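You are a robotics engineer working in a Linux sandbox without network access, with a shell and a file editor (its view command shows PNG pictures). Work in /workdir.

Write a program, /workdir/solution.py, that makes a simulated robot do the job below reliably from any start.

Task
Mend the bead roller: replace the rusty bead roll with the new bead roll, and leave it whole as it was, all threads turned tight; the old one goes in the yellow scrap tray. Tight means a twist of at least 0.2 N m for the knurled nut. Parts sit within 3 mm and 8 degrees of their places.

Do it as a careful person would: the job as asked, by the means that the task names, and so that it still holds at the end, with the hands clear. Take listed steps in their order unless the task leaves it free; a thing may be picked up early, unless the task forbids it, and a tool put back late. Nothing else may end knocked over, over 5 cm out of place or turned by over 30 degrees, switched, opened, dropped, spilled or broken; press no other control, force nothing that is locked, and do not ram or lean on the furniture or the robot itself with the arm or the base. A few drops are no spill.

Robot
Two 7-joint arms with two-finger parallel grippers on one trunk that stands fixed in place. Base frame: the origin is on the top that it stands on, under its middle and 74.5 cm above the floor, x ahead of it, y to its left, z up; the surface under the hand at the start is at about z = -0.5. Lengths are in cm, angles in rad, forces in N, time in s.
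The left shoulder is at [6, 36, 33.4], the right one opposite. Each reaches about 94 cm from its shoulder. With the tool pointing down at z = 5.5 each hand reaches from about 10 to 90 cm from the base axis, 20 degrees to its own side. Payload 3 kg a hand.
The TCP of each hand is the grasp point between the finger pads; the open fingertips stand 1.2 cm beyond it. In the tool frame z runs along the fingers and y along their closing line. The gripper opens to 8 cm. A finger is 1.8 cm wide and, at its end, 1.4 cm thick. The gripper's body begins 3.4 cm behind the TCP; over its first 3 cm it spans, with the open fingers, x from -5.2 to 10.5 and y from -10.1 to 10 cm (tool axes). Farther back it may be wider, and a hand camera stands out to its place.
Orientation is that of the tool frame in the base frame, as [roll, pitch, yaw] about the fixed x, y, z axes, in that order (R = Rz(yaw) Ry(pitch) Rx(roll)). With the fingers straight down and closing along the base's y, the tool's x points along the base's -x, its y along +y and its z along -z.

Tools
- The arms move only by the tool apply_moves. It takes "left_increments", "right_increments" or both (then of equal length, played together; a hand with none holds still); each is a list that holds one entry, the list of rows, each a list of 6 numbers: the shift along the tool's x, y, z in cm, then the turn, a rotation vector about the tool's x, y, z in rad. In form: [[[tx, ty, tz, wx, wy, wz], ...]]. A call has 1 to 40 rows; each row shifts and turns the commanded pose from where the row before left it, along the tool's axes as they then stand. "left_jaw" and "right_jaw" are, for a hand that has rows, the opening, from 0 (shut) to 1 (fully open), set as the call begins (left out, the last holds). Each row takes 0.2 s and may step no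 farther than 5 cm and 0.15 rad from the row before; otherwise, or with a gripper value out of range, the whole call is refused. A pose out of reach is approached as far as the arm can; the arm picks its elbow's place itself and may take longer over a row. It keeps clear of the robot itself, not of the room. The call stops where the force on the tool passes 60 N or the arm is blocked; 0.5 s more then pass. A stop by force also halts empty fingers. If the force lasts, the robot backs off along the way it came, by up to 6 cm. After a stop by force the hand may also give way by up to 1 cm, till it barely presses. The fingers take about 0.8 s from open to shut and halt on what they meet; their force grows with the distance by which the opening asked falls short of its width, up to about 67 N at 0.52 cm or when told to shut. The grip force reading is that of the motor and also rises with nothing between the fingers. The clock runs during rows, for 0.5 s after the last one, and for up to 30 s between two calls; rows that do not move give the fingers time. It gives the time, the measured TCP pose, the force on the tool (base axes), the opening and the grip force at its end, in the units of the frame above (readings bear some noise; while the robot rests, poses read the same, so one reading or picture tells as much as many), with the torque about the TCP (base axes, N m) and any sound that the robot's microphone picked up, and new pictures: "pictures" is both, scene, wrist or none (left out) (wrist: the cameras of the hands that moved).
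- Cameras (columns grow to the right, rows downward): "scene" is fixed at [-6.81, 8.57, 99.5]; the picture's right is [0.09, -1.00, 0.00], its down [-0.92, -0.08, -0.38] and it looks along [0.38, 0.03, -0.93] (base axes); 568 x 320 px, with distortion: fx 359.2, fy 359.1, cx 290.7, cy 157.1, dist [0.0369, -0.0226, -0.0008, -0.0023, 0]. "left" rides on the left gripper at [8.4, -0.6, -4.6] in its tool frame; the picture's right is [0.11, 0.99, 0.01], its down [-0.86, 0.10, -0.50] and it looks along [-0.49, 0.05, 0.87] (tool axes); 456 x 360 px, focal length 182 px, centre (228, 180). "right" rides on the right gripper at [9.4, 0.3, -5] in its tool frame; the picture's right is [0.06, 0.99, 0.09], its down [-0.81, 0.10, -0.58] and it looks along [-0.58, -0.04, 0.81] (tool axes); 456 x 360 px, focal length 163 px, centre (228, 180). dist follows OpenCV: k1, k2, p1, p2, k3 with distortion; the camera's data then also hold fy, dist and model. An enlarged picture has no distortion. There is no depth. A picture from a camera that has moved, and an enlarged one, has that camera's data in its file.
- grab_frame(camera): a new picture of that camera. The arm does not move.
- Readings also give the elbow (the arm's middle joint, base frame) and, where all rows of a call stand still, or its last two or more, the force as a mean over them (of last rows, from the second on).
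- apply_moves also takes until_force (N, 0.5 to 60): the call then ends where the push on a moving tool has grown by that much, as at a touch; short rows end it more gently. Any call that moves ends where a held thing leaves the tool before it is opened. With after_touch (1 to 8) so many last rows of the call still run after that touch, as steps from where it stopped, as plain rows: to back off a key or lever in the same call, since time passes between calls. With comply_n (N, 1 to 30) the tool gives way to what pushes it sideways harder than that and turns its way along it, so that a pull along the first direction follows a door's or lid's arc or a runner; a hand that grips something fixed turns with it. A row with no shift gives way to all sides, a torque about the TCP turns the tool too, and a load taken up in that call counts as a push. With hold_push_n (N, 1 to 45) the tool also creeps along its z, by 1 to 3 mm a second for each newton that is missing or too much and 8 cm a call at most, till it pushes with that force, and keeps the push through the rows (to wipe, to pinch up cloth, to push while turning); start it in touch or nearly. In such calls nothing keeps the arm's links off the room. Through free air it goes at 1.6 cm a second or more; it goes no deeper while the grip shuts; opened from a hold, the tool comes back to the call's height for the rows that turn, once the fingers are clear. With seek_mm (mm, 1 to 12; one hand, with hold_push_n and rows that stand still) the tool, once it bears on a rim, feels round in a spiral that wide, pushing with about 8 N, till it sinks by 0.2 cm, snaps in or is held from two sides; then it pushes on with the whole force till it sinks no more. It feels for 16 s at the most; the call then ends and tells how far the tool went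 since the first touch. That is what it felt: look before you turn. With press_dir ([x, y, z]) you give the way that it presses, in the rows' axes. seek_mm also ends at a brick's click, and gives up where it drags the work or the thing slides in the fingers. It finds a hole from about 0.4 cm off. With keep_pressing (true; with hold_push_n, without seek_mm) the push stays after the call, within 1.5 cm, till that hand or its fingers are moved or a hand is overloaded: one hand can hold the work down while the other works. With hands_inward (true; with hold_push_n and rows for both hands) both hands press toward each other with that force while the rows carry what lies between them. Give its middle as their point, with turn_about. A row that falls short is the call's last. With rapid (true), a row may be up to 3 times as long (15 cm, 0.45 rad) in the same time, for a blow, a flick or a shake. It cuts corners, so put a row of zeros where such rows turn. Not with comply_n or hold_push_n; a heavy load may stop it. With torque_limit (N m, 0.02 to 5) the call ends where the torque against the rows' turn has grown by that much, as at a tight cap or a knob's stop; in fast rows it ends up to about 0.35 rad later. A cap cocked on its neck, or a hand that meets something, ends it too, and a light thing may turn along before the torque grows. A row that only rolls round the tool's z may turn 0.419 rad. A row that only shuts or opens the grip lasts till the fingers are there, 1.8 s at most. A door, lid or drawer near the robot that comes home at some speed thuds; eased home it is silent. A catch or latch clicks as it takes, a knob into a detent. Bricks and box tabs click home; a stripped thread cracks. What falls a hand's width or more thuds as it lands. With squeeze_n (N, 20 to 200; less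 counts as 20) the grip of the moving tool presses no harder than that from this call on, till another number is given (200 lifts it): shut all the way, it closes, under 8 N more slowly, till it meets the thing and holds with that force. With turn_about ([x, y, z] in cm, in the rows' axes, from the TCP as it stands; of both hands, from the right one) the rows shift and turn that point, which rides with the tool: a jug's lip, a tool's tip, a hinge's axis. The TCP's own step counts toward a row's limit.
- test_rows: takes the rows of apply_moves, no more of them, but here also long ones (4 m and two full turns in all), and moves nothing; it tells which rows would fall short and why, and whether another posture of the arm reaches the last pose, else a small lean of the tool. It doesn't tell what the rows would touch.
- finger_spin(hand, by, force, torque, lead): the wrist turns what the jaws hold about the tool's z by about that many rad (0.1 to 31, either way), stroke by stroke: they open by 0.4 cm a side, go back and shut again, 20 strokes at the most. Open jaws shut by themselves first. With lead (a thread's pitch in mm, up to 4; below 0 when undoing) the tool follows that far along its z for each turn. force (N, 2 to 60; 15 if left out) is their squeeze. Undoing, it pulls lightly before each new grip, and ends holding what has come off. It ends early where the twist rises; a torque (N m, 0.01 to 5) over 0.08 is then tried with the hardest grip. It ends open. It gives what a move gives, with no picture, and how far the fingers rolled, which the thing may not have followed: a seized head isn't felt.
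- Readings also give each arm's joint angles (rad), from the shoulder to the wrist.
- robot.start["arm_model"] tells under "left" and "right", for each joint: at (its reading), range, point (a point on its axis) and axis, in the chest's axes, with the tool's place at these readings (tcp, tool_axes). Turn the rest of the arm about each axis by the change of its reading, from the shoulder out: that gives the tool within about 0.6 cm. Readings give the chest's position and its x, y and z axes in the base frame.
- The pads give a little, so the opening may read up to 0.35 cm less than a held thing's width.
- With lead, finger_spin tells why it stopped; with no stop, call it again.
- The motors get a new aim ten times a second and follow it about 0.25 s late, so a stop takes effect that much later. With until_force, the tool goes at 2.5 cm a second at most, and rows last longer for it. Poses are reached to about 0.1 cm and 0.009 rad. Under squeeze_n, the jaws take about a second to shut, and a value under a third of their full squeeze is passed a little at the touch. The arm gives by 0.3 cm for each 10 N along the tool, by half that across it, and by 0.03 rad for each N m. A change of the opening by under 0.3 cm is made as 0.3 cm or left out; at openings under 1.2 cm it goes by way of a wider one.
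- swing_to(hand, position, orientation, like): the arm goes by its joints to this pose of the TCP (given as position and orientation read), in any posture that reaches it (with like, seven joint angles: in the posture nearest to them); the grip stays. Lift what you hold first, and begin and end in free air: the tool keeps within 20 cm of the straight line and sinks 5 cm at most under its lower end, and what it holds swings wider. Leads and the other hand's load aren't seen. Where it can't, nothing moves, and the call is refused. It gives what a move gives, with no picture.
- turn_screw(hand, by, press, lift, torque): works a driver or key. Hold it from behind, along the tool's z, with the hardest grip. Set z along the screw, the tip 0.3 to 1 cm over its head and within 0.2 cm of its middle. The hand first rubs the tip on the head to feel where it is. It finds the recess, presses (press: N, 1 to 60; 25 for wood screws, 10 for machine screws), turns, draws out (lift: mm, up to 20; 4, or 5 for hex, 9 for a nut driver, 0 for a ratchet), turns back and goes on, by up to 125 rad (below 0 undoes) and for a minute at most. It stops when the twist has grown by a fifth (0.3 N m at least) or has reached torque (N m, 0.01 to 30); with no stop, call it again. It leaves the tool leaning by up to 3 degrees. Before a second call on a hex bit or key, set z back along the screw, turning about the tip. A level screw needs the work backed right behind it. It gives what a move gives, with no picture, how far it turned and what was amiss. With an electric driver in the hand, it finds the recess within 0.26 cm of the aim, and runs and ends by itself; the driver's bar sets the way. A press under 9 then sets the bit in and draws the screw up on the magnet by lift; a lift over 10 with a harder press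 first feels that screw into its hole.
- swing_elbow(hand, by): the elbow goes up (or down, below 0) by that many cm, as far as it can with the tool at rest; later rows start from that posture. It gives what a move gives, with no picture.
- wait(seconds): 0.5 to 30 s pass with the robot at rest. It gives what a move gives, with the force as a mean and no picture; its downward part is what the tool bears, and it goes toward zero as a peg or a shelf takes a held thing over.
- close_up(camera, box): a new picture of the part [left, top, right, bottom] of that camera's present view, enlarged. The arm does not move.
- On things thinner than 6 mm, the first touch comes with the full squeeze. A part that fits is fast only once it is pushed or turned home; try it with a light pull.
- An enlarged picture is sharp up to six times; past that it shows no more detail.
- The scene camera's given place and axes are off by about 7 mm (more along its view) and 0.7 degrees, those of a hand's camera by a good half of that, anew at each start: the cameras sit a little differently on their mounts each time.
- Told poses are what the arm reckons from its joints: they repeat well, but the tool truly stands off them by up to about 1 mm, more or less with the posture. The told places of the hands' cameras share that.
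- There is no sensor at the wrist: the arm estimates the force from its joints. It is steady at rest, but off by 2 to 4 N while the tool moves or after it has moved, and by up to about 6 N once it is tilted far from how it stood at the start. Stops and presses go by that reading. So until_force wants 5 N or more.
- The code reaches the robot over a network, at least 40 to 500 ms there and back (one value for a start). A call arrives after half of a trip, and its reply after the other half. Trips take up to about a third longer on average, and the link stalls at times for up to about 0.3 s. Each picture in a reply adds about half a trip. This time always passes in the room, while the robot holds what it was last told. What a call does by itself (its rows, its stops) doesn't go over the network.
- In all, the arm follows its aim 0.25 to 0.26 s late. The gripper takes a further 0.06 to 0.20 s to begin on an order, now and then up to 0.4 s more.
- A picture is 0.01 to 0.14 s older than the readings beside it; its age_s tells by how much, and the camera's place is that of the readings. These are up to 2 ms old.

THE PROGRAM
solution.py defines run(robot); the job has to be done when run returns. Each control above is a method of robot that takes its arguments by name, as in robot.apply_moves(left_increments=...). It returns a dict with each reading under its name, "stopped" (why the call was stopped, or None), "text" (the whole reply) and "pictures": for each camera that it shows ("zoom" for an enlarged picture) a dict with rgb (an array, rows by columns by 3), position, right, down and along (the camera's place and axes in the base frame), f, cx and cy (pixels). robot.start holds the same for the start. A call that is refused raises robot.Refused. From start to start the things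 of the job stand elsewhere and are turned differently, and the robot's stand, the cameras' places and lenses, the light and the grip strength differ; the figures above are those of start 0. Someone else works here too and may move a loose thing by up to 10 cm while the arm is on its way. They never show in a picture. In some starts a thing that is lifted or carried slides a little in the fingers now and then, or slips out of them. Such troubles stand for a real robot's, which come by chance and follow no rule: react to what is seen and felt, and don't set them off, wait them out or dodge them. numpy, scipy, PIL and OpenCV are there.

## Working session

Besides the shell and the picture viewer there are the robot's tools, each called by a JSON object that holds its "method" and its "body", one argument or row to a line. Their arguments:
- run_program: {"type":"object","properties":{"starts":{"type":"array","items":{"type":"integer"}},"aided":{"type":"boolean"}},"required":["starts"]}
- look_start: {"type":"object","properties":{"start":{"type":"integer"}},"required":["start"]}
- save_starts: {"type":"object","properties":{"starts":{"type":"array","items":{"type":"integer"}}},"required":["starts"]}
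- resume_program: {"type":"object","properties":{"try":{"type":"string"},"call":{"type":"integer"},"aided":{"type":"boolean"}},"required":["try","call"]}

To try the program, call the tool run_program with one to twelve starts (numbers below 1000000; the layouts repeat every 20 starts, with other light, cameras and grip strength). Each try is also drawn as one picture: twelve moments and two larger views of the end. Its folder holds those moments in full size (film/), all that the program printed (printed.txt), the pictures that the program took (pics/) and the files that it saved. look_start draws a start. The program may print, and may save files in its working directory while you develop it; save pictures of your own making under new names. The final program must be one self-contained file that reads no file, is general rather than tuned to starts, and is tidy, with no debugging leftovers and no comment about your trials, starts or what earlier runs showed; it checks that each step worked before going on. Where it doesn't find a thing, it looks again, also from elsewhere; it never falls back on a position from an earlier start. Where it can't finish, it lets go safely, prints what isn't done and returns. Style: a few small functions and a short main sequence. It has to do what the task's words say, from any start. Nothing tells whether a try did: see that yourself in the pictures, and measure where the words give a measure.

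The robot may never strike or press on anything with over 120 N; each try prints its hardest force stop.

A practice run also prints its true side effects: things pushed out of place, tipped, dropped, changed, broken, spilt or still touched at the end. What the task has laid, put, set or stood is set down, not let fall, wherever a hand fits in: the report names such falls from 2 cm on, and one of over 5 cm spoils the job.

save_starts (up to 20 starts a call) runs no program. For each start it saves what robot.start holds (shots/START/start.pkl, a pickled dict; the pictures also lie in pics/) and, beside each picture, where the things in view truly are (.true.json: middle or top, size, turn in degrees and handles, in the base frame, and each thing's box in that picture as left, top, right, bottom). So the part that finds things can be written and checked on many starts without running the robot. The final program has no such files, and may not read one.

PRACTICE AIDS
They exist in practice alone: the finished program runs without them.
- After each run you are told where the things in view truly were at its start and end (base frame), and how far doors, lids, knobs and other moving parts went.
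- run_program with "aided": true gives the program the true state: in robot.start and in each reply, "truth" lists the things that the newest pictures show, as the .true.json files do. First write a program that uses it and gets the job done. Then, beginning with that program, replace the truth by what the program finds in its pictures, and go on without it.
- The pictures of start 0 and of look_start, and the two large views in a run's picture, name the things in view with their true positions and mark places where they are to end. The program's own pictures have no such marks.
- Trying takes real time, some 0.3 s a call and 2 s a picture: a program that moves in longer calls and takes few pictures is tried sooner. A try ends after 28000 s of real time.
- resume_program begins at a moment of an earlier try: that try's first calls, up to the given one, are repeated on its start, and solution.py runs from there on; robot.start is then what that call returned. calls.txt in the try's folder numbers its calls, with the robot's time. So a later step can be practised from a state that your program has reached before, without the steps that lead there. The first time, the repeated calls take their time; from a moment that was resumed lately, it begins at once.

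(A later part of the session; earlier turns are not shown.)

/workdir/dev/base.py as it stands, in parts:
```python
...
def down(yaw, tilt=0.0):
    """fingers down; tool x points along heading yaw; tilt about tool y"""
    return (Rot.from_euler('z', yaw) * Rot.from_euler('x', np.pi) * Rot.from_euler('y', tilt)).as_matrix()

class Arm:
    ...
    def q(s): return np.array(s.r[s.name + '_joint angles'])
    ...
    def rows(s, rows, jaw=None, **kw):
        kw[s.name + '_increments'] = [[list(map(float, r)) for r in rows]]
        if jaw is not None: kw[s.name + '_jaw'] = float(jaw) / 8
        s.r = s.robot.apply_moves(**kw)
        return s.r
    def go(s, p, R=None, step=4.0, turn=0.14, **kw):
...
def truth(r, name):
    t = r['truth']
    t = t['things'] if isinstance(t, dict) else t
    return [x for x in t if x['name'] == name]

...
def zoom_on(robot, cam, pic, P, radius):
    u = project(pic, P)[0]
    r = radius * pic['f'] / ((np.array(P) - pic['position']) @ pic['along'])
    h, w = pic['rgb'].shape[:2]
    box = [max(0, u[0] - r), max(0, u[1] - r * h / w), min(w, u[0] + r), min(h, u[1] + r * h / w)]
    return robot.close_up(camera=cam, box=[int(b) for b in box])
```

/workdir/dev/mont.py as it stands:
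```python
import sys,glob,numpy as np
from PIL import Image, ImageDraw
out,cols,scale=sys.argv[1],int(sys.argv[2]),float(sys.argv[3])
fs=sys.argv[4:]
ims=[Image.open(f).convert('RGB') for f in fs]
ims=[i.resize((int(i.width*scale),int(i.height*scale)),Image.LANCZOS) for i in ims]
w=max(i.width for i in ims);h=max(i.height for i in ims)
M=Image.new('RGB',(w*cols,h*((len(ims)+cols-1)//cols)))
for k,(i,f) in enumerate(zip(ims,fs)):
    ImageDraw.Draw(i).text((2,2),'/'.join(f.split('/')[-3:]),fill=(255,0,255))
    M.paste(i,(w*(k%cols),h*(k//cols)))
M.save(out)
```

View /tmp/a.png

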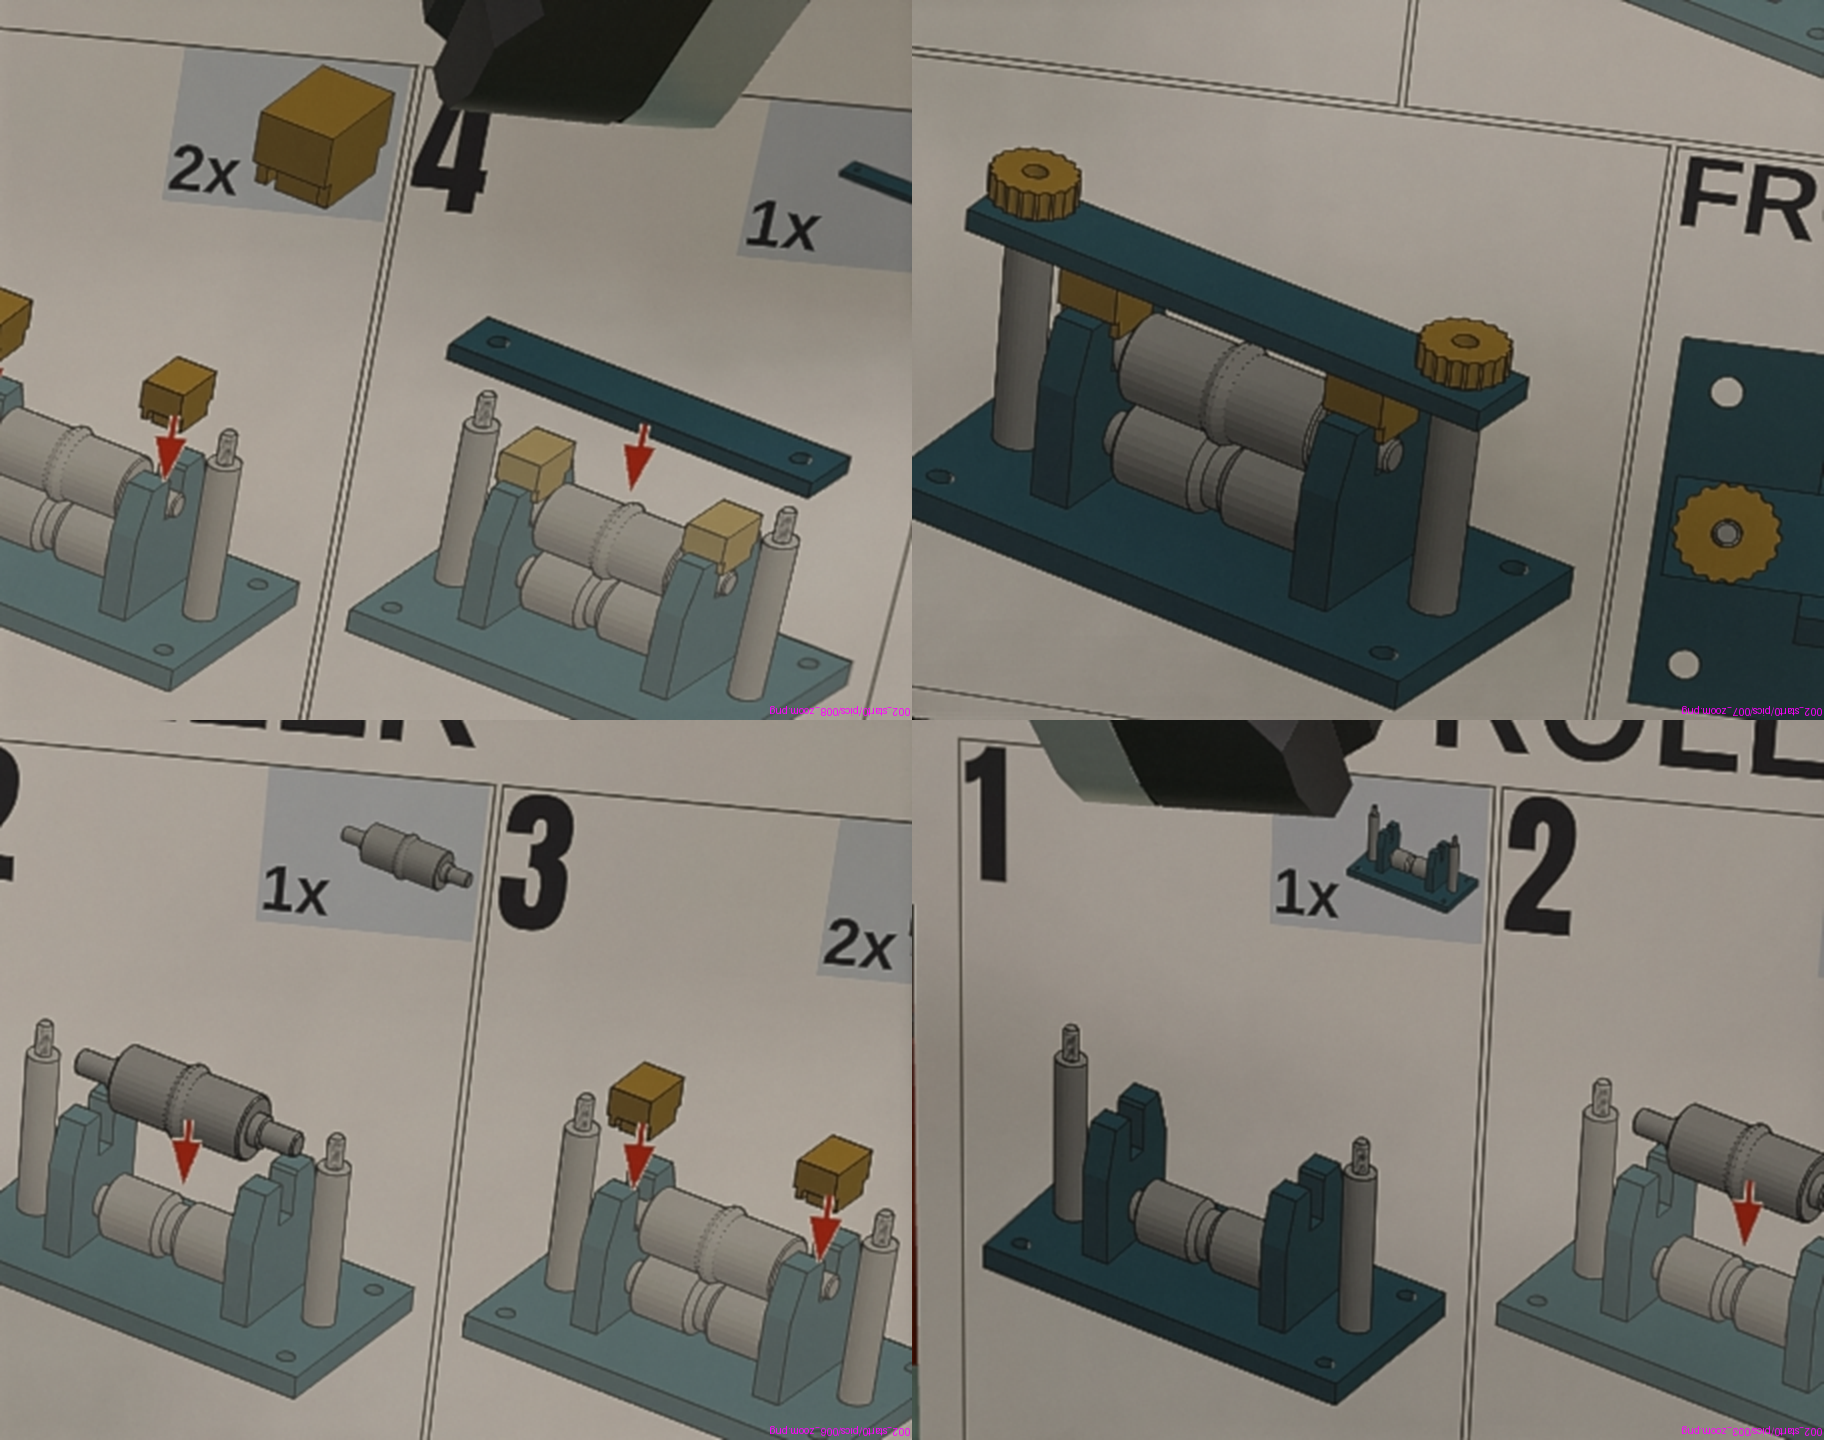

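```bash
cd /workdir; cat dev/base.py > solution.py; cat >> solution.py <<'EOF'

def show(robot, cam, P, rad, names=('knurled nut',)):
    r = robot.grab_frame(camera=cam)
    r = zoom_on(robot, cam, r['pictures'][cam], P, rad)
    for n in names:
        for t in truth(r, n): print('   ', n, t['centre'], t['yaw'], t['tilt'], t['foot_top_z'])

def run(robot):
    L, A = Arm(robot, 'left'), Arm(robot, 'right')
    fr = truth(robot.start, 'bead roller frame')[0]
    c = np.array(fr['centre']); a = np.radians(fr['yaw'])
    nuts = sorted(truth(robot.start, 'knurled nut'), key=lambda t: t['centre'][1])
    L.go([40, 55, 35])
    R = down(a - np.pi / 2)
    A.go([32, -5, 35], R)
    for i, n in enumerate(nuts):
        p = np.array([*n['centre'][:2], n['foot_top_z'][1]])
        A.go(p + [0, 0, 5], R, jaw=4.5)
        A.go(p + [0, 0, 0.1], R)
        A.go(p + [0, 0, 0.1], R)
        show(robot, 'right', p, 5)
        for k in range(1 if i else 4):
            A.r = robot.finger_spin(hand='right', by=-31 if i else (-3.14 if k < 3 else -31), lead=-1.5)
            print('\n'.join(l for l in A.r['text'].split('\n') if not l.startswith(('left', 'chest'))), [k for k in A.r if not k.startswith(('left', 'right'))])
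            show(robot, 'right', p, 5)
        A.go(A.p + [0, 0, 3])
        show(robot, 'right', A.p, 5)
        break
EOF
```

```text
(no output)
```

{"method": "run_program", "body": {
  "starts": [0],
  "aided": true
}}

```text
start 0: the program ran to its end; ended at 144 s after 22 calls; force stops 0; side effects: br nut1 was turned back after it was tightened; picture: runs/003_start0/film.png
truly, at the start (base frame, cm): bead roller frame middle [28.7, 10.1, 5.0], turned -125.0 degrees; new bead roll middle [27.6, 41.7, 2.5], turned 37.0 degrees; bridge bar middle [28.7, 10.1, 9.2], turned -125.0 degrees; bearing keeper middle [31.6, 14.1, 7.6], turned -125.0 degrees; knurled nut middle [33.3, 16.6, 10.4], turned -103.0 degrees; knurled nut middle [24.2, 3.6, 10.4], turned -163.0 degrees; rusty bead roll middle [28.7, 10.1, 5.7], turned -125.0 degrees; yellow scrap tray top [23.7, -13.0, -0.1], turned -87.0 degrees; bead roller leaflet middle [52.5, 5.5, 12.8], turned -91.0 degrees; roll rest middle [26.8, 41.9, 1.3], turned -88.0 degrees
truly, at the end (base frame, cm): bead roller frame middle [28.7, 10.1, 5.0], turned -125.0 degrees; new bead roll middle [27.6, 41.7, 2.5], turned 37.0 degrees; bridge bar middle [28.7, 10.1, 9.2], turned -125.0 degrees; bearing keeper middle [31.6, 14.1, 7.6], turned -125.0 degrees; bearing keeper middle [25.9, 6.1, 7.6], turned -125.0 degrees; knurled nut middle [33.3, 16.6, 10.4], turned -103.0 degrees; knurled nut middle [24.2, 3.6, 10.9], turned 153.0 degrees; rusty bead roll middle [28.7, 10.1, 5.7], turned -125.0 degrees; yellow scrap tray top [23.7, -13.0, -0.1], turned -87.0 degrees; scrap tray middle [23.7, -13.0, 1.1], turned -87.0 degrees; bead roller leaflet middle [52.5, 5.5, 12.8], turned -91.0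 degrees; roll rest middle [26.8, 41.9, 1.3], turned -88.0 degrees
gripper_width: 4.53
right_grasp_force: 0.0
right_joint angles: [0.161, 0.204, 0.916, 2.599, -0.38, 0.447, -1.117]
right_elbow: [16.09, -27.71, 63.29]
fingers rolled: -3.142
strokes: 2 ['stopped', 'text', 'clock', 'chest position', 'chest axes', 'fingers rolled', 'strokes', 'truth', 'pictures']
    knurled nut [33.2, 16.6, 10.4] -103.0 0 [9.8, 11.1]
    knurled nut [24.2, 3.6, 10.5] 17.0 0 [9.8, 11.2]
clock: 46.6
right_position: [24.25, 3.63, 11.37]
right_orientation: [3.135, -0.002, -0.597]
right_ft_force: [0.9, -0.2, -0.6]
right_mean force: [0.93, -0.08, -0.59]
right_moment: [-0.01, 0.22, -0.11]
right_gripper_width: 4.53
right_grasp_force: 0.0
right_joint angles: [0.141, 0.206, 0.935, 2.595, -0.384, 0.459, -1.131]
right_elbow: [16.2, -27.8, 63.31]
fingers rolled: -3.142
strokes: 3 ['stopped', 'text', 'clock', 'chest position', 'chest axes', 'fingers rolled', 'strokes', 'truth', 'pictures']
    knurled nut [33.2, 16.6, 10.4] -103.0 0 [9.8, 11.1]
    knurled nut [24.2, 3.6, 10.5] -164.0 0 [9.9, 11.2]
clock: 71.7
right_position: [24.29, 3.61, 11.47]
right_orientation: [3.136, 0.0, -0.592]
right_ft_force: [0.8, -1.7, -0.1]
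right_mean force: [0.83, -1.68, -0.04]
right_moment: [0.1, 0.01, -0.01]
right_gripper_width: 4.5
right_grasp_force: 0.0
right_joint angles: [0.126, 0.206, 0.949, 2.595, -0.384, 0.459, -1.136]
right_elbow: [16.2, -27.89, 63.4]
fingers rolled: -3.142
strokes: 3 ['stopped', 'text', 'clock', 'chest position', 'chest axes', 'fingers rolled', 'strokes', 'truth', 'pictures']
    knurled nut [33.3, 16.6, 10.4] -103.0 0 [9.8, 11.1]
    knurled nut [24.2, 3.6, 10.6] 14.0 0 [9.9, 11.3]
clock: 141.2
right_position: [24.25, 3.61, 11.91]
right_orientation: [3.135, 0.019, 2.047]
right_ft_force: [0.5, -0.7, 1.0]
right_mean force: [0.55, -0.74, 0.98]
right_moment: [0.01, 0.04, 0.04]
right_gripper_width: 4.5
right_grasp_force: 0.0
right_joint angles: [-0.309, 0.592, 1.34, 2.531, -0.986, 0.737, -3.356]
right_elbow: [26.7, -34.2, 58.62]
fingers rolled: -15.184
strokes: 6 ['stopped', 'text', 'clock', 'chest position', 'chest axes', 'fingers rolled', 'strokes', 'truth', 'pictures']
    knurled nut [33.3, 16.6, 10.4] -103.0 0 [9.8, 11.1]
    knurled nut [24.2, 3.6, 10.9] 153.0 0 [10.2, 11.6]
right go [24.25  3.61 14.91] err [ 0.03  0.   -0.04] [-0.002 -0.     0.   ] F [ 2.1 -0.9 -1.6] w 4.5 q [-0.429  0.579  1.492  2.539 -0.913  0.794 -3.403] None 143.0
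    knurled nut [33.3, 16.6, 10.4] -103.0 0 [9.8, 11.1]
    knurled nut [24.2, 3.6, 10.9] 153.0 0 [10.2, 11.6]
```

```bash
cd /workdir; head -30 runs/003_start0/printed.txt | cut -c1-250; cat runs/003_start0/calls.txt | tr '\n' ';'; python3 dev/mont.py /tmp/a.png 3 1 runs/003_start0/pics/*zoom.png
```

```text
left go [40 55 35] err [ 0.06 -0.08  0.01] [0. 0. 0.] F [ 1.  -0.1 -0.4] w 8.0 q [-0.171 -0.527 -0.304  2.522 -0.168  1.133 -0.365] None 3.0
right go [32 -5 35] err [-0.02  0.01 -0.06] [-0.004 -0.005  0.004] F [ 2.1 -0.1  0.1] w 8.0 q [ 0.574 -0.473  0.274  2.487  0.134  1.11   1.375] None 4.8
right go [24.2  3.6 16.1] err [-0.16 -0.05  0.06] [ 0.004  0.007 -0.003] F [ 1.7 -2.7  1.5] w 4.5 q [ 0.613 -0.028  0.532  2.611  0.04   0.557  1.717] None 6.7
right go [24.2  3.6 11.2] err [0.05 0.03 0.04] [-0.002  0.    -0.003] F [ 1.2 -1.1 -0.9] w 4.5 q [ 0.613  0.134  0.499  2.611 -0.161  0.417  1.862] None 7.9
right go [24.2  3.6 11.2] err [ 0.03  0.04 -0.01] [-0.002 -0.     0.004] F [ 0.9 -1.3 -0.8] w 4.5 q [ 0.614  0.136  0.496  2.611 -0.162  0.414  1.871] None 8.9
    knurled nut [33.3, 16.6, 10.4] -103.0 0 [9.8, 11.1]
    knurled nut [24.2, 3.6, 10.4] -163.0 0 [9.7, 11.1]
clock: 21.5
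right_position: [24.17, 3.66, 11.29]
right_orientation: [3.14, 0.0, -0.612]
right_ft_force: [2.5, -0.7, 0.3]
right_mean force: [2.48, -0.73, 0.37]
right_moment: [0.13, 0.29, -0.1]
right_gripper_width: 4.53
right_grasp_force: 0.0
right_joint angles: [0.161, 0.204, 0.916, 2.599, -0.38, 0.447, -1.117]
right_elbow: [16.09, -27.71, 63.29]
fingers rolled: -3.142
strokes: 2 ['stopped', 'text', 'clock', 'chest position', 'chest axes', 'fingers rolled', 'strokes', 'truth', 'pictures']
    knurled nut [33.2, 16.6, 10.4] -103.0 0 [9.8, 11.1]
    knurled nut [24.2, 3.6, 10.5] 17.0 0 [9.8, 11.2]
clock: 46.6
right_position: [24.25, 3.63, 11.37]
right_orientation: [3.135, -0.002, -0.597]
right_ft_force: [0.9, -0.2, -0.6]
right_mean force: [0.93, -0.08, -0.59]
right_moment: [-0.01, 0.22, -0.11]
right_gripper_width: 4.53
right_grasp_force: 0.0
right_joint angles: [0.141, 0.206, 0.935, 2.595, -0.384, 0.459, -1.131]
1 3.0 s apply_moves;2 4.8 s apply_moves;3 6.7 s apply_moves;4 7.9 s apply_moves;5 8.9 s apply_moves;6 9.2 s grab_frame;7 9.6 s close_up;8 21.5 s finger_spin;9 21.8 s grab_frame;10 22.2 s close_up;11 46.6 s finger_spin;12 46.9 s grab_frame;13 47.3 s close_up;14 71.7 s finger_spin;15 72.0 s grab_frame;16 72.4 s close_up;17 141.2 s finger_spin;18 141.5 s grab_frame;19 141.9 s close_up;20 143.0 s apply_moves;21 143.2 s grab_frame;22 143.7 s close_up;
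```

View /tmp/a.png

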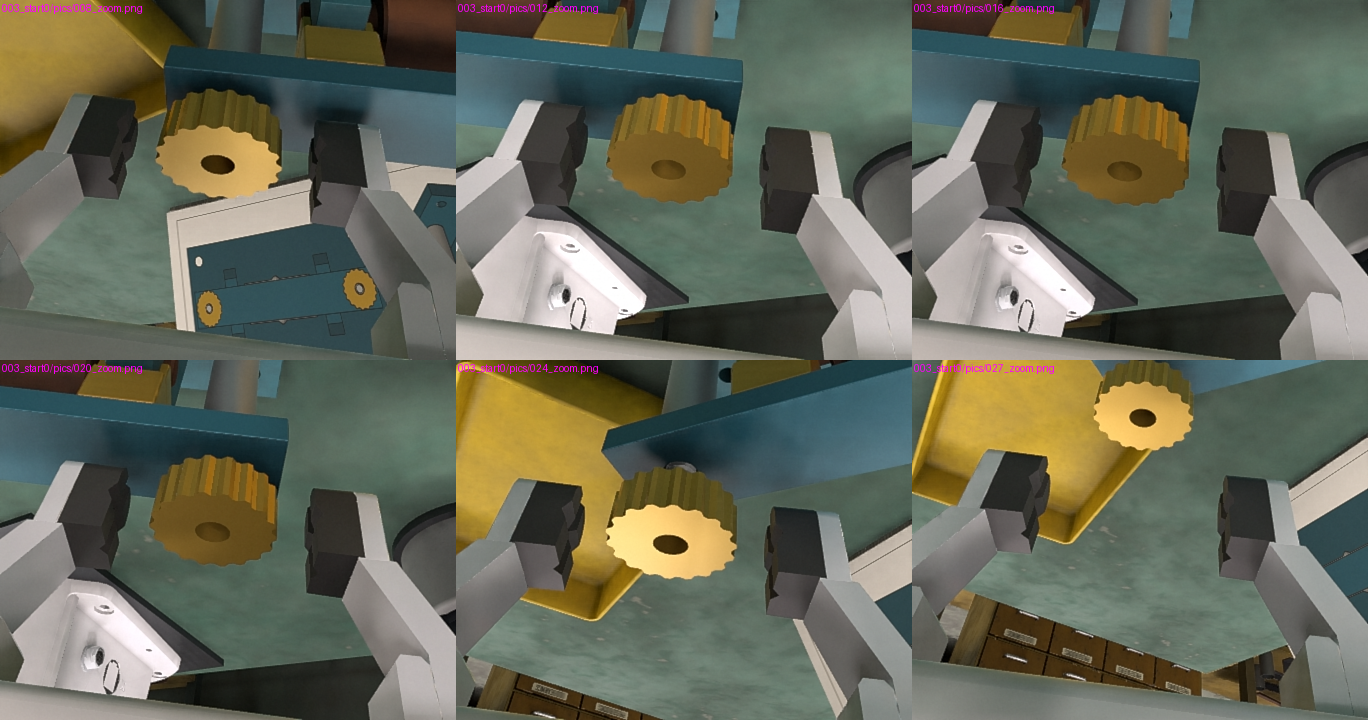

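```bash
cd /workdir; cat >> dev/base.py <<'EOF'

def show(robot, cam, P, rad, names=('knurled nut',)):
    r = robot.grab_frame(camera=cam)
    r = zoom_on(robot, cam, r['pictures'][cam], P, rad)
    for n in names:
        for t in truth(r, n): print('   ', n, t['centre'], t['yaw'], t['tilt'], t['foot_top_z'])
    return r

def extra(A):
    print('  >>', A.p, np.round(A.r[A.name + '_orientation'], 3), 'F', A.F, 'M', A.r[A.name + '_moment'], 'w', A.w, 'g', A.r[A.name + '_grasp_force'], 'q', A.q, '|', ' | '.join(l for l in A.r['text'].split('\n') if not l.startswith(('left_', 'chest', 'right_'))))
EOF
cat dev/base.py > solution.py; cat >> solution.py <<'EOF'

def run(robot):
    L, A = Arm(robot, 'left'), Arm(robot, 'right')
    a = np.radians(-125); R = down(a - np.pi / 2); T = -0.5
    park = [np.array([22, -27.]), np.array([27, -27.])]
    park = [np.array([14, -3.]), np.array([34, -2.])]
    for i in range(2):
        if i:
            p = np.array([33.25, 16.6, 11.1])
            A.go(p + [0, 0, 5], R, jaw=4.5)
            A.go(p + [0, 0, 0.0], R)
            A.go(p + [0, 0, 0.0], R)
        for k in range(4):
            A.r = robot.finger_spin(hand='right', by=-31, lead=-1.25)
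            extra(A)
            show(robot, 'right', A.p, 5)
            if A.w < 3.3: break
        A.go(A.p + [0, 0, 3])
        show(robot, 'right', A.p, 5)
        y = A.r['right_orientation'][2]
        d = 1.5 - A.q[6]
        A.rows([[0, 0, 0, 0, 0, d / 20]] * 20)
        A.go([*park[i], 16], R)
        A.go([*park[i], 2], R)
        A.go([*park[i], 0.5], R, step=0.1, until_force=5)
        extra(A)
        A.rows([[0] * 6] * 2, jaw=4.5)
        show(robot, 'right', A.p, 5)
        A.go([*park[i], 16], R)
    c = np.array([28.7, 10.1, 9.2])
    A.go(c + [0, 0, 6], R)
    show(robot, 'right', c, 11)
    for p in ([33.25, 16.6, 10.], [24.2, 3.6, 10.]):
        p = np.array(p)
        A.go(p + [0, 0, 3.5] - 6 * R[:, 0], R)
        show(robot, 'right', p, 3)
        A.go(p + [0, 0, 3.5] + 1 * R[:, 0], R)
        show(robot, 'right', p, 3)
EOF
```

```text
(no output)
```

{"method": "resume_program", "body": {
  "try": "003_start0",
  "call": 19,
  "aided": true
}}

```text
start 0: the program ran to its end; ended at 437 s after 52 calls; force stops 1, the hardest at 64 N; side effects: none; picture: runs/004_start0/film.png
truly, at the start (base frame, cm): bead roller frame middle [28.7, 10.1, 5.0], turned -125.0 degrees; new bead roll middle [27.6, 41.7, 2.5], turned 37.0 degrees; bridge bar middle [28.7, 10.1, 9.2], turned -125.0 degrees; bearing keeper middle [31.6, 14.1, 7.6], turned -125.0 degrees; knurled nut middle [33.3, 16.6, 10.4], turned -103.0 degrees; knurled nut middle [24.2, 3.6, 10.4], turned -163.0 degrees; rusty bead roll middle [28.7, 10.1, 5.7], turned -125.0 degrees; yellow scrap tray top [23.7, -13.0, -0.1], turned -87.0 degrees; bead roller leaflet middle [52.5, 5.5, 12.8], turned -91.0 degrees; roll rest middle [26.8, 41.9, 1.3], turned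 -88.0 degrees
truly, at the end (base frame, cm): bead roller frame middle [28.7, 10.2, 5.0], turned -126.0 degrees; new bead roll middle [27.6, 41.7, 2.5], turned 37.0 degrees; bridge bar middle [28.6, 10.2, 9.2], turned -126.0 degrees; bearing keeper middle [31.5, 14.2, 7.6], turned -126.0 degrees; bearing keeper middle [25.8, 6.2, 7.6], turned -125.0 degrees; knurled nut middle [34.2, -2.0, 0.2], turned -107.0 degrees; knurled nut middle [13.9, -2.9, 0.2], turned 179.0 degrees; rusty bead roll middle [28.7, 10.2, 5.7], turned -125.0 degrees; yellow scrap tray top [23.7, -13.0, -0.1], turned -87.0 degrees; scrap tray middle [23.7, -13.0, 1.1], turned -87.0 degrees; bead roller leaflet middle [52.5, 5.5, 12.8], turned -91.0 degrees; roll rest middle [26.8, 41.9, 1.3], turned -88.0 degrees
he readings are from after the stop); the commanded pose is now the measured one 419.5
right go [34.  -2.   0.5] err [ 0.21 -0.05  3.23] [-0.002  0.003 -0.003] F [ 0.9 -1.1  2.6] w 2.75 q [-0.972 -0.894  2.037  2.435  1.377  0.792  0.586] stopped in row 6 (right hand): the force on the tool changed by as much as was asked; the commanded pose now lies on the row's line, as far along as the tool got 421.5
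  >> [34.21 -2.05  3.73] [ 3.140e+00 -3.000e-03  2.534e+00] F [ 0.9 -1.1  2.6] M [0.13, 0.16, 0.07] w 2.75 g 64.1 q [-0.972 -0.894  2.037  2.435  1.377  0.792  0.586] | clock: 421.5 | right joints allow a turn about the tool's z of: [0.349, -4.712] | stops so far: 1, the hardest at 64 N | stopped in row 6 (right hand): the force on the tool changed by as much as was asked; the commanded pose now lies on the row's line, as far along as the tool got
    knurled nut [34.2, -2.0, 0.2] -107.0 0 [-0.5, 0.9]
    knurled nut [13.9, -2.9, 0.2] 179.0 0 [-0.5, 0.9]
right go [34. -2. 16.] err [-0.09  0.02 -0.08] [-0.005 -0.005  0.004] F [ 2.  -1.6  0.1] w 4.45 q [-0.648 -0.777  1.597  2.513  1.047  0.935  0.778] None 425.2
right go [28.7 10.1 15.2] err [-0.08  0.01 -0.03] [ 0.006 -0.004 -0.   ] F [ 0.8 -2.   0.3] w 4.45 q [-0.689 -0.833  1.777  2.265  1.038  0.995  1.04 ] None 426.8
    knurled nut [34.2, -2.0, 0.2] -107.0 0 [-0.5, 0.9]
    knurled nut [13.9, -2.9, 0.2] 179.0 0 [-0.5, 0.9]
right go [38.16 13.16 13.5 ] err [ 0.07 -0.08  0.01] [ 0.004  0.003 -0.001] F [-1.1 -1.  -0.1] w 4.45 q [-1.058 -0.923  1.93   2.     1.049  1.045  0.96 ] None 428.9
    knurled nut [34.2, -2.0, 0.2] -107.0 0 [-0.5, 0.9]
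    knurled nut [13.9, -2.9, 0.2] 179.0 0 [-0.5, 0.9]
right go [32.43 17.17 13.5 ] err [-0.02  0.07  0.1 ] [-0.007 -0.003 -0.   ] F [ 1.3 -2.3  0.6] w 4.45 q [-0.956 -0.911  1.953  1.983  1.026  1.023  1.1  ] None 430.9
    knurled nut [34.2, -2.0, 0.2] -107.0 0 [-0.5, 0.9]
    knurled nut [13.9, -2.9, 0.2] 179.0 0 [-0.5, 0.9]
right go [29.11  0.16 13.5 ] err [-0.02  0.   -0.06] [-0.004  0.005 -0.002] F [ 1.6 -1.4 -1.3] w 4.45 q [-0.567 -0.703  1.679  2.55   1.061  0.834  0.88 ] None 433.4
    knurled nut [34.2, -2.0, 0.2] -107.0 0 [-0.5, 0.9]
    knurled nut [13.9, -2.9, 0.2] 179.0 0 [-0.5, 0.9]
right go [23.38  4.17 13.5 ] err [-0.01  0.05 -0.07] [ 0.001  0.002 -0.001] F [ 2.2 -2.9 -0.3] w 4.45 q [-0.438 -0.744  1.695  2.517  1.077  0.869  1.035] None 435.6
    knurled nut [34.2, -2.0, 0.2] -107.0 0 [-0.5, 0.9]
    knurled nut [13.9, -2.9, 0.2] 179.0 0 [-0.5, 0.9]
```

```bash
cd /workdir; head -42 runs/004_start0/printed.txt | cut -c1-420;  python3 dev/mont.py /tmp/a.png 4 1 runs/004_start0/pics/*zoom.png
```

```text
  >> [24.25  3.57 12.69] [3.122 0.016 2.058] F [ 0.9 -0.7 -3.8] M [0.03, 0.16, -0.1] w 2.8 g 13.8 q [-0.347  0.579  1.386  2.541 -0.979  0.737 -3.37 ] | clock: 202.8 | fingers rolled: -12.566 | strokes: 5 | stopped: it has come off its thread and is still held
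    knurled nut [33.2, 16.5, 10.4] -103.0 0 [9.8, 11.1]
    knurled nut [24.2, 3.6, 11.7] 154.0 1 [10.9, 12.4]
right go [24.25  3.57 15.69] err [ 0.02 -0.11  0.04] [0. 0. 0.] F [-0.3 -0.5 -2.5] w 2.75 q [-0.478  0.579  1.545  2.548 -0.909  0.803 -3.414] None 204.6
    knurled nut [33.2, 16.5, 10.4] -103.0 0 [9.8, 11.1]
    knurled nut [24.2, 3.6, 14.7] 154.0 1 [14.0, 15.4]
right go [14. -3. 16.] err [-0.01  0.   -0.1 ] [-0.004 -0.     0.011] F [ 1.8 -0.5 -0.8] w 2.75 q [-1.545  0.293  2.833  2.909 -0.182  0.515  2.08 ] None 212.6
right go [14. -3.  2.] err [-0.11  0.13  2.26] [-0.002  0.007 -0.002] F [ 0.5 -2.  -1.1] w 2.75 q [-1.379 -0.225  2.878  2.836  0.648  0.103  1.468] None 214.2
right go [14.  -3.   0.5] err [-0.11  0.12  3.77] [-0.002  0.007 -0.002] F [ 0.5 -2.1 -1.1] w 2.75 q [-1.381 -0.223  2.878  2.836  0.648  0.105  1.468] None 222.6
  >> [13.89 -2.88  4.27] [ 3.14  -0.007  2.533] F [ 0.5 -2.1 -1.1] M [0.27, -0.06, -0.09] w 2.75 g 63.1 q [-1.381 -0.223  2.878  2.836  0.648  0.105  1.468] | clock: 222.6 | right joints allow a turn about the tool's z of: [0.0, -5.061]
    knurled nut [33.2, 16.5, 10.4] -103.0 0 [9.8, 11.1]
    knurled nut [13.9, -2.9, 0.2] 179.0 0 [-0.5, 0.9]
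right go [14. -3. 16.] err [ 0.07 -0.09  0.04] [ 0.002 -0.002  0.001] F [ 1.8 -1.4 -0.1] w 4.55 q [-1.552  0.297  2.838  2.908 -0.178  0.529  2.065] None 226.4
right go [33.25 16.6  16.1 ] err [-0.04  0.1  -0.11] [ 0.009 -0.003 -0.001] F [ 0.8 -2.9  0.6] w 4.55 q [-1.405 -0.461  2.475  2.035  0.396  0.785  1.44 ] None 228.6
right go [33.25 16.6  11.1 ] err [0.   0.03 0.05] [-0.002  0.002 -0.001] F [ 2.3 -3.   1.4] w 4.55 q [-1.407 -0.571  2.489  2.037  0.534  0.703  1.349] None 229.7
right go [33.25 16.6  11.1 ] err [-0.02  0.04 -0.06] [-0.002  0.002 -0.001] F [ 2.4 -2.9  1.9] w 4.55 q [-1.407 -0.572  2.491  2.039  0.536  0.702  1.347] None 230.7
  >> [33.28 16.53 11.26] [-3.14  -0.007  0.78 ] F [ 2.9 -1.1  0.2] M [0.08, 0.37, -0.05] w 4.4 g 0.0 q [-1.567 -0.508  2.656  2.058  0.379  0.654 -3.084] | clock: 303.3 | fingers rolled: -17.279 | strokes: 6
    knurled nut [33.3, 16.6, 10.8] 153.0 0 [10.1, 11.5]
    knurled nut [13.9, -2.9, 0.2] 179.0 0 [-0.5, 0.9]
  >> [33.27 16.54 11.53] [-3.136 -0.014  0.766] F [ 1.4 -0.1 -1. ] M [-0.04, 0.13, -0.14] w 4.4 g 0.2 q [-1.431 -0.545  2.515  2.054  0.503  0.681 -3.15 ] | clock: 371.7 | fingers rolled: -12.741 | strokes: 5
    knurled nut [33.3, 16.6, 11.0] 152.0 0 [10.3, 11.7]
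    knurled nut [13.9, -2.9, 0.2] 179.0 0 [-0.5, 0.9]
  >> [33.31 16.54 12.04] [-3.134 -0.014  1.115] F [ 1.1 -1.8  0. ] M [0.28, 0.03, -0.03] w 2.8 g 12.4 q [-1.592 -0.482  2.681  2.065  0.356  0.656 -3.405] | clock: 408.6 | fingers rolled: -6.632 | strokes: 3 | stopped: it has come off its thread and is still held
    knurled nut [33.3, 16.6, 11.7] 172.0 1 [10.9, 12.4]
    knurled nut [13.9, -2.9, 0.2] 179.0 0 [-0.5, 0.9]
right go [33.31 16.54 15.04] err [-0.07  0.    0.02] [0. 0. 0.] F [ 0.8  0.1 -0.5] w 2.75 q [-1.562 -0.422  2.642  2.065  0.316  0.71  -3.379] None 410.3
    knurled nut [33.2, 16.5, 14.6] 172.0 1 [13.9, 15.3]
    knurled nut [13.9, -2.9, 0.2] 179.0 0 [-0.5, 0.9]
right go [34. -2. 16.] err [-0.19  0.01 -0.01] [0.002 0.002 0.009] F [1.5 0.1 0.4] w 2.75 q [-0.649 -0.806  1.59   2.508  1.065  0.97   0.773] None 417.7
right go [34. -2.  2.] err [ 0.16 -0.02  2.11] [-0.002  0.003 -0.005] F [ 0.1 -0.9 -0.4] w 2.75 q [-0.962 -0.888  2.025  2.438  1.365  0.796  0.593] stopped in row 4 (right hand): the force on the tool passed its limit at 64 N (the readings are from after the stop); the commanded pose is now the measured one 419.5
right go [34.  -2.   0.5] err [ 0.21 -0.05  3.23] [-0.002  0.003 -0.003] F [ 0.9 -1.1  2.6] w 2.75 q [-0.972 -0.894  2.037  2.435  1.377  0.792  0.586] stopped in row 6 (right hand): the force on the tool changed by as much as was asked; the commanded pose now lies on the row's line, as far along as the tool got 421.5
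  >> [34.21 -2.05  3.73] [ 3.140e+00 -3.000e-03  2.534e+00] F [ 0.9 -1.1  2.6] M [0.13, 0.16, 0.07] w 2.75 g 64.1 q [-0.972 -0.894  2.037  2.435  1.377  0.792  0.586] | clock: 421.5 | right joints allow a turn about the tool's z of: [0.349, -4.712] | stops so far: 1, the hardest at 64 N | stopped in row 6 (right hand): the force on the tool changed by as much as was asked; the commanded pose now lies on the row's lin
    knurled nut [34.2, -2.0, 0.2] -107.0 0 [-0.5, 0.9]
    knurled nut [13.9, -2.9, 0.2] 179.0 0 [-0.5, 0.9]
right go [34. -2. 16.] err [-0.09  0.02 -0.08] [-0.005 -0.005  0.004] F [ 2.  -1.6  0.1] w 4.45 q [-0.648 -0.777  1.597  2.513  1.047  0.935  0.778] None 425.2
right go [28.7 10.1 15.2] err [-0.08  0.01 -0.03] [ 0.006 -0.004 -0.   ] F [ 0.8 -2.   0.3] w 4.45 q [-0.689 -0.833  1.777  2.265  1.038  0.995  1.04 ] None 426.8
    knurled nut [34.2, -2.0, 0.2] -107.0 0 [-0.5, 0.9]
    knurled nut [13.9, -2.9, 0.2] 179.0 0 [-0.5, 0.9]
right go [38.16 13.16 13.5 ] err [ 0.07 -0.08  0.01] [ 0.004  0.003 -0.001] F [-1.1 -1.  -0.1] w 4.45 q [-1.058 -0.923  1.93   2.     1.049  1.045  0.96 ] None 428.9
    knurled nut [34.2, -2.0, 0.2] -107.0 0 [-0.5, 0.9]
    knurled nut [13.9, -2.9, 0.2] 179.0 0 [-0.5, 0.9]
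right go [32.43 17.17 13.5 ] err [-0.02  0.07  0.1 ] [-0.007 -0.003 -0.   ] F [ 1.3 -2.3  0.6] w 4.45 q [-0.956 -0.911  1.953  1.983  1.026  1.023  1.1  ] None 430.9
```

View /tmp/a.png

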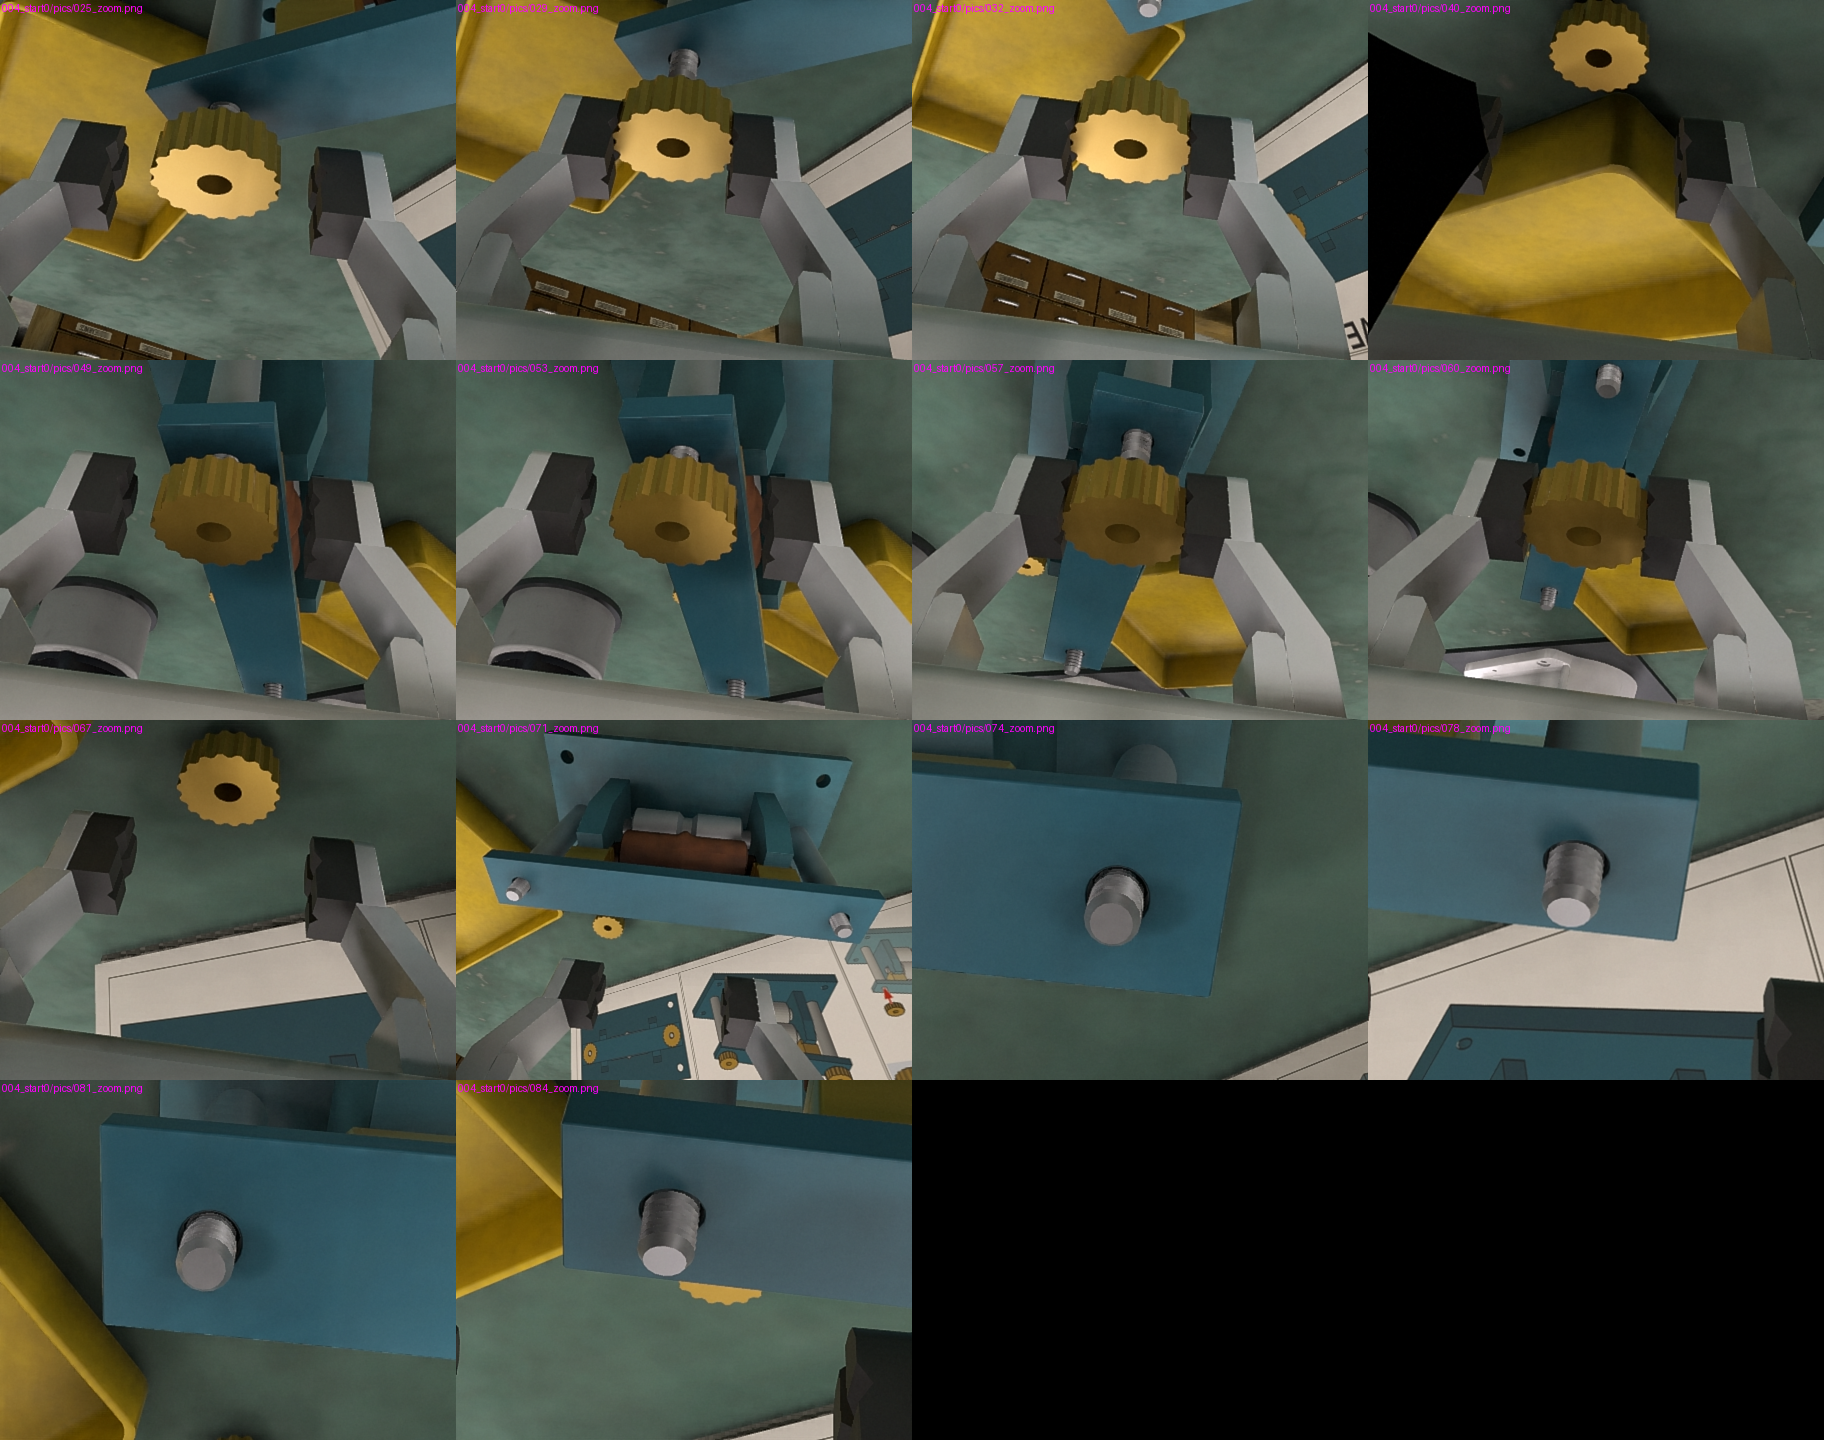

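```bash
cd /workdir
cat > /tmp/top.py <<'EOF'
import pickle,numpy as np,cv2
from PIL import Image
xs=np.arange(80,-20,-0.4); ys=np.arange(80,-70,-0.4)
X,Y=np.meshgrid(xs,ys,indexing='ij')
out=[]
for s in range(20):
    d=pickle.load(open(f'shots/{s}/start.pkl','rb'))
    im=np.zeros(X.shape+(3,),np.uint8)
    for c in ('scene','left','right'):
        p=d['pictures'][c]
        D=np.stack([X,Y,X*0-.3],-1)-p['position']
        z=D@p['along']; u=p['cx']+p['f']*(D@p['right'])/z; v=p['cy']+p['f']*(D@p['down'])/z
        h,w=p['rgb'].shape[:2]
        ok=(z>0)&(u>0)&(u<w)&(v>0)&(v<(h if c=='scene' else 220))
        if c!='scene': ok&=(X>45)
        t=cv2.remap(p['rgb'],u.astype('f4'),v.astype('f4'),1)
        im[ok]=t[ok]
    im[::50]=255; im[:,::50]=255
    out.append(im)
Image.fromarray(np.vstack([np.hstack(out[i*5:i*5+5]) for i in range(4)])).save('/tmp/a.png')
EOF
python3 /tmp/top.py
```

```text
(no output)
```

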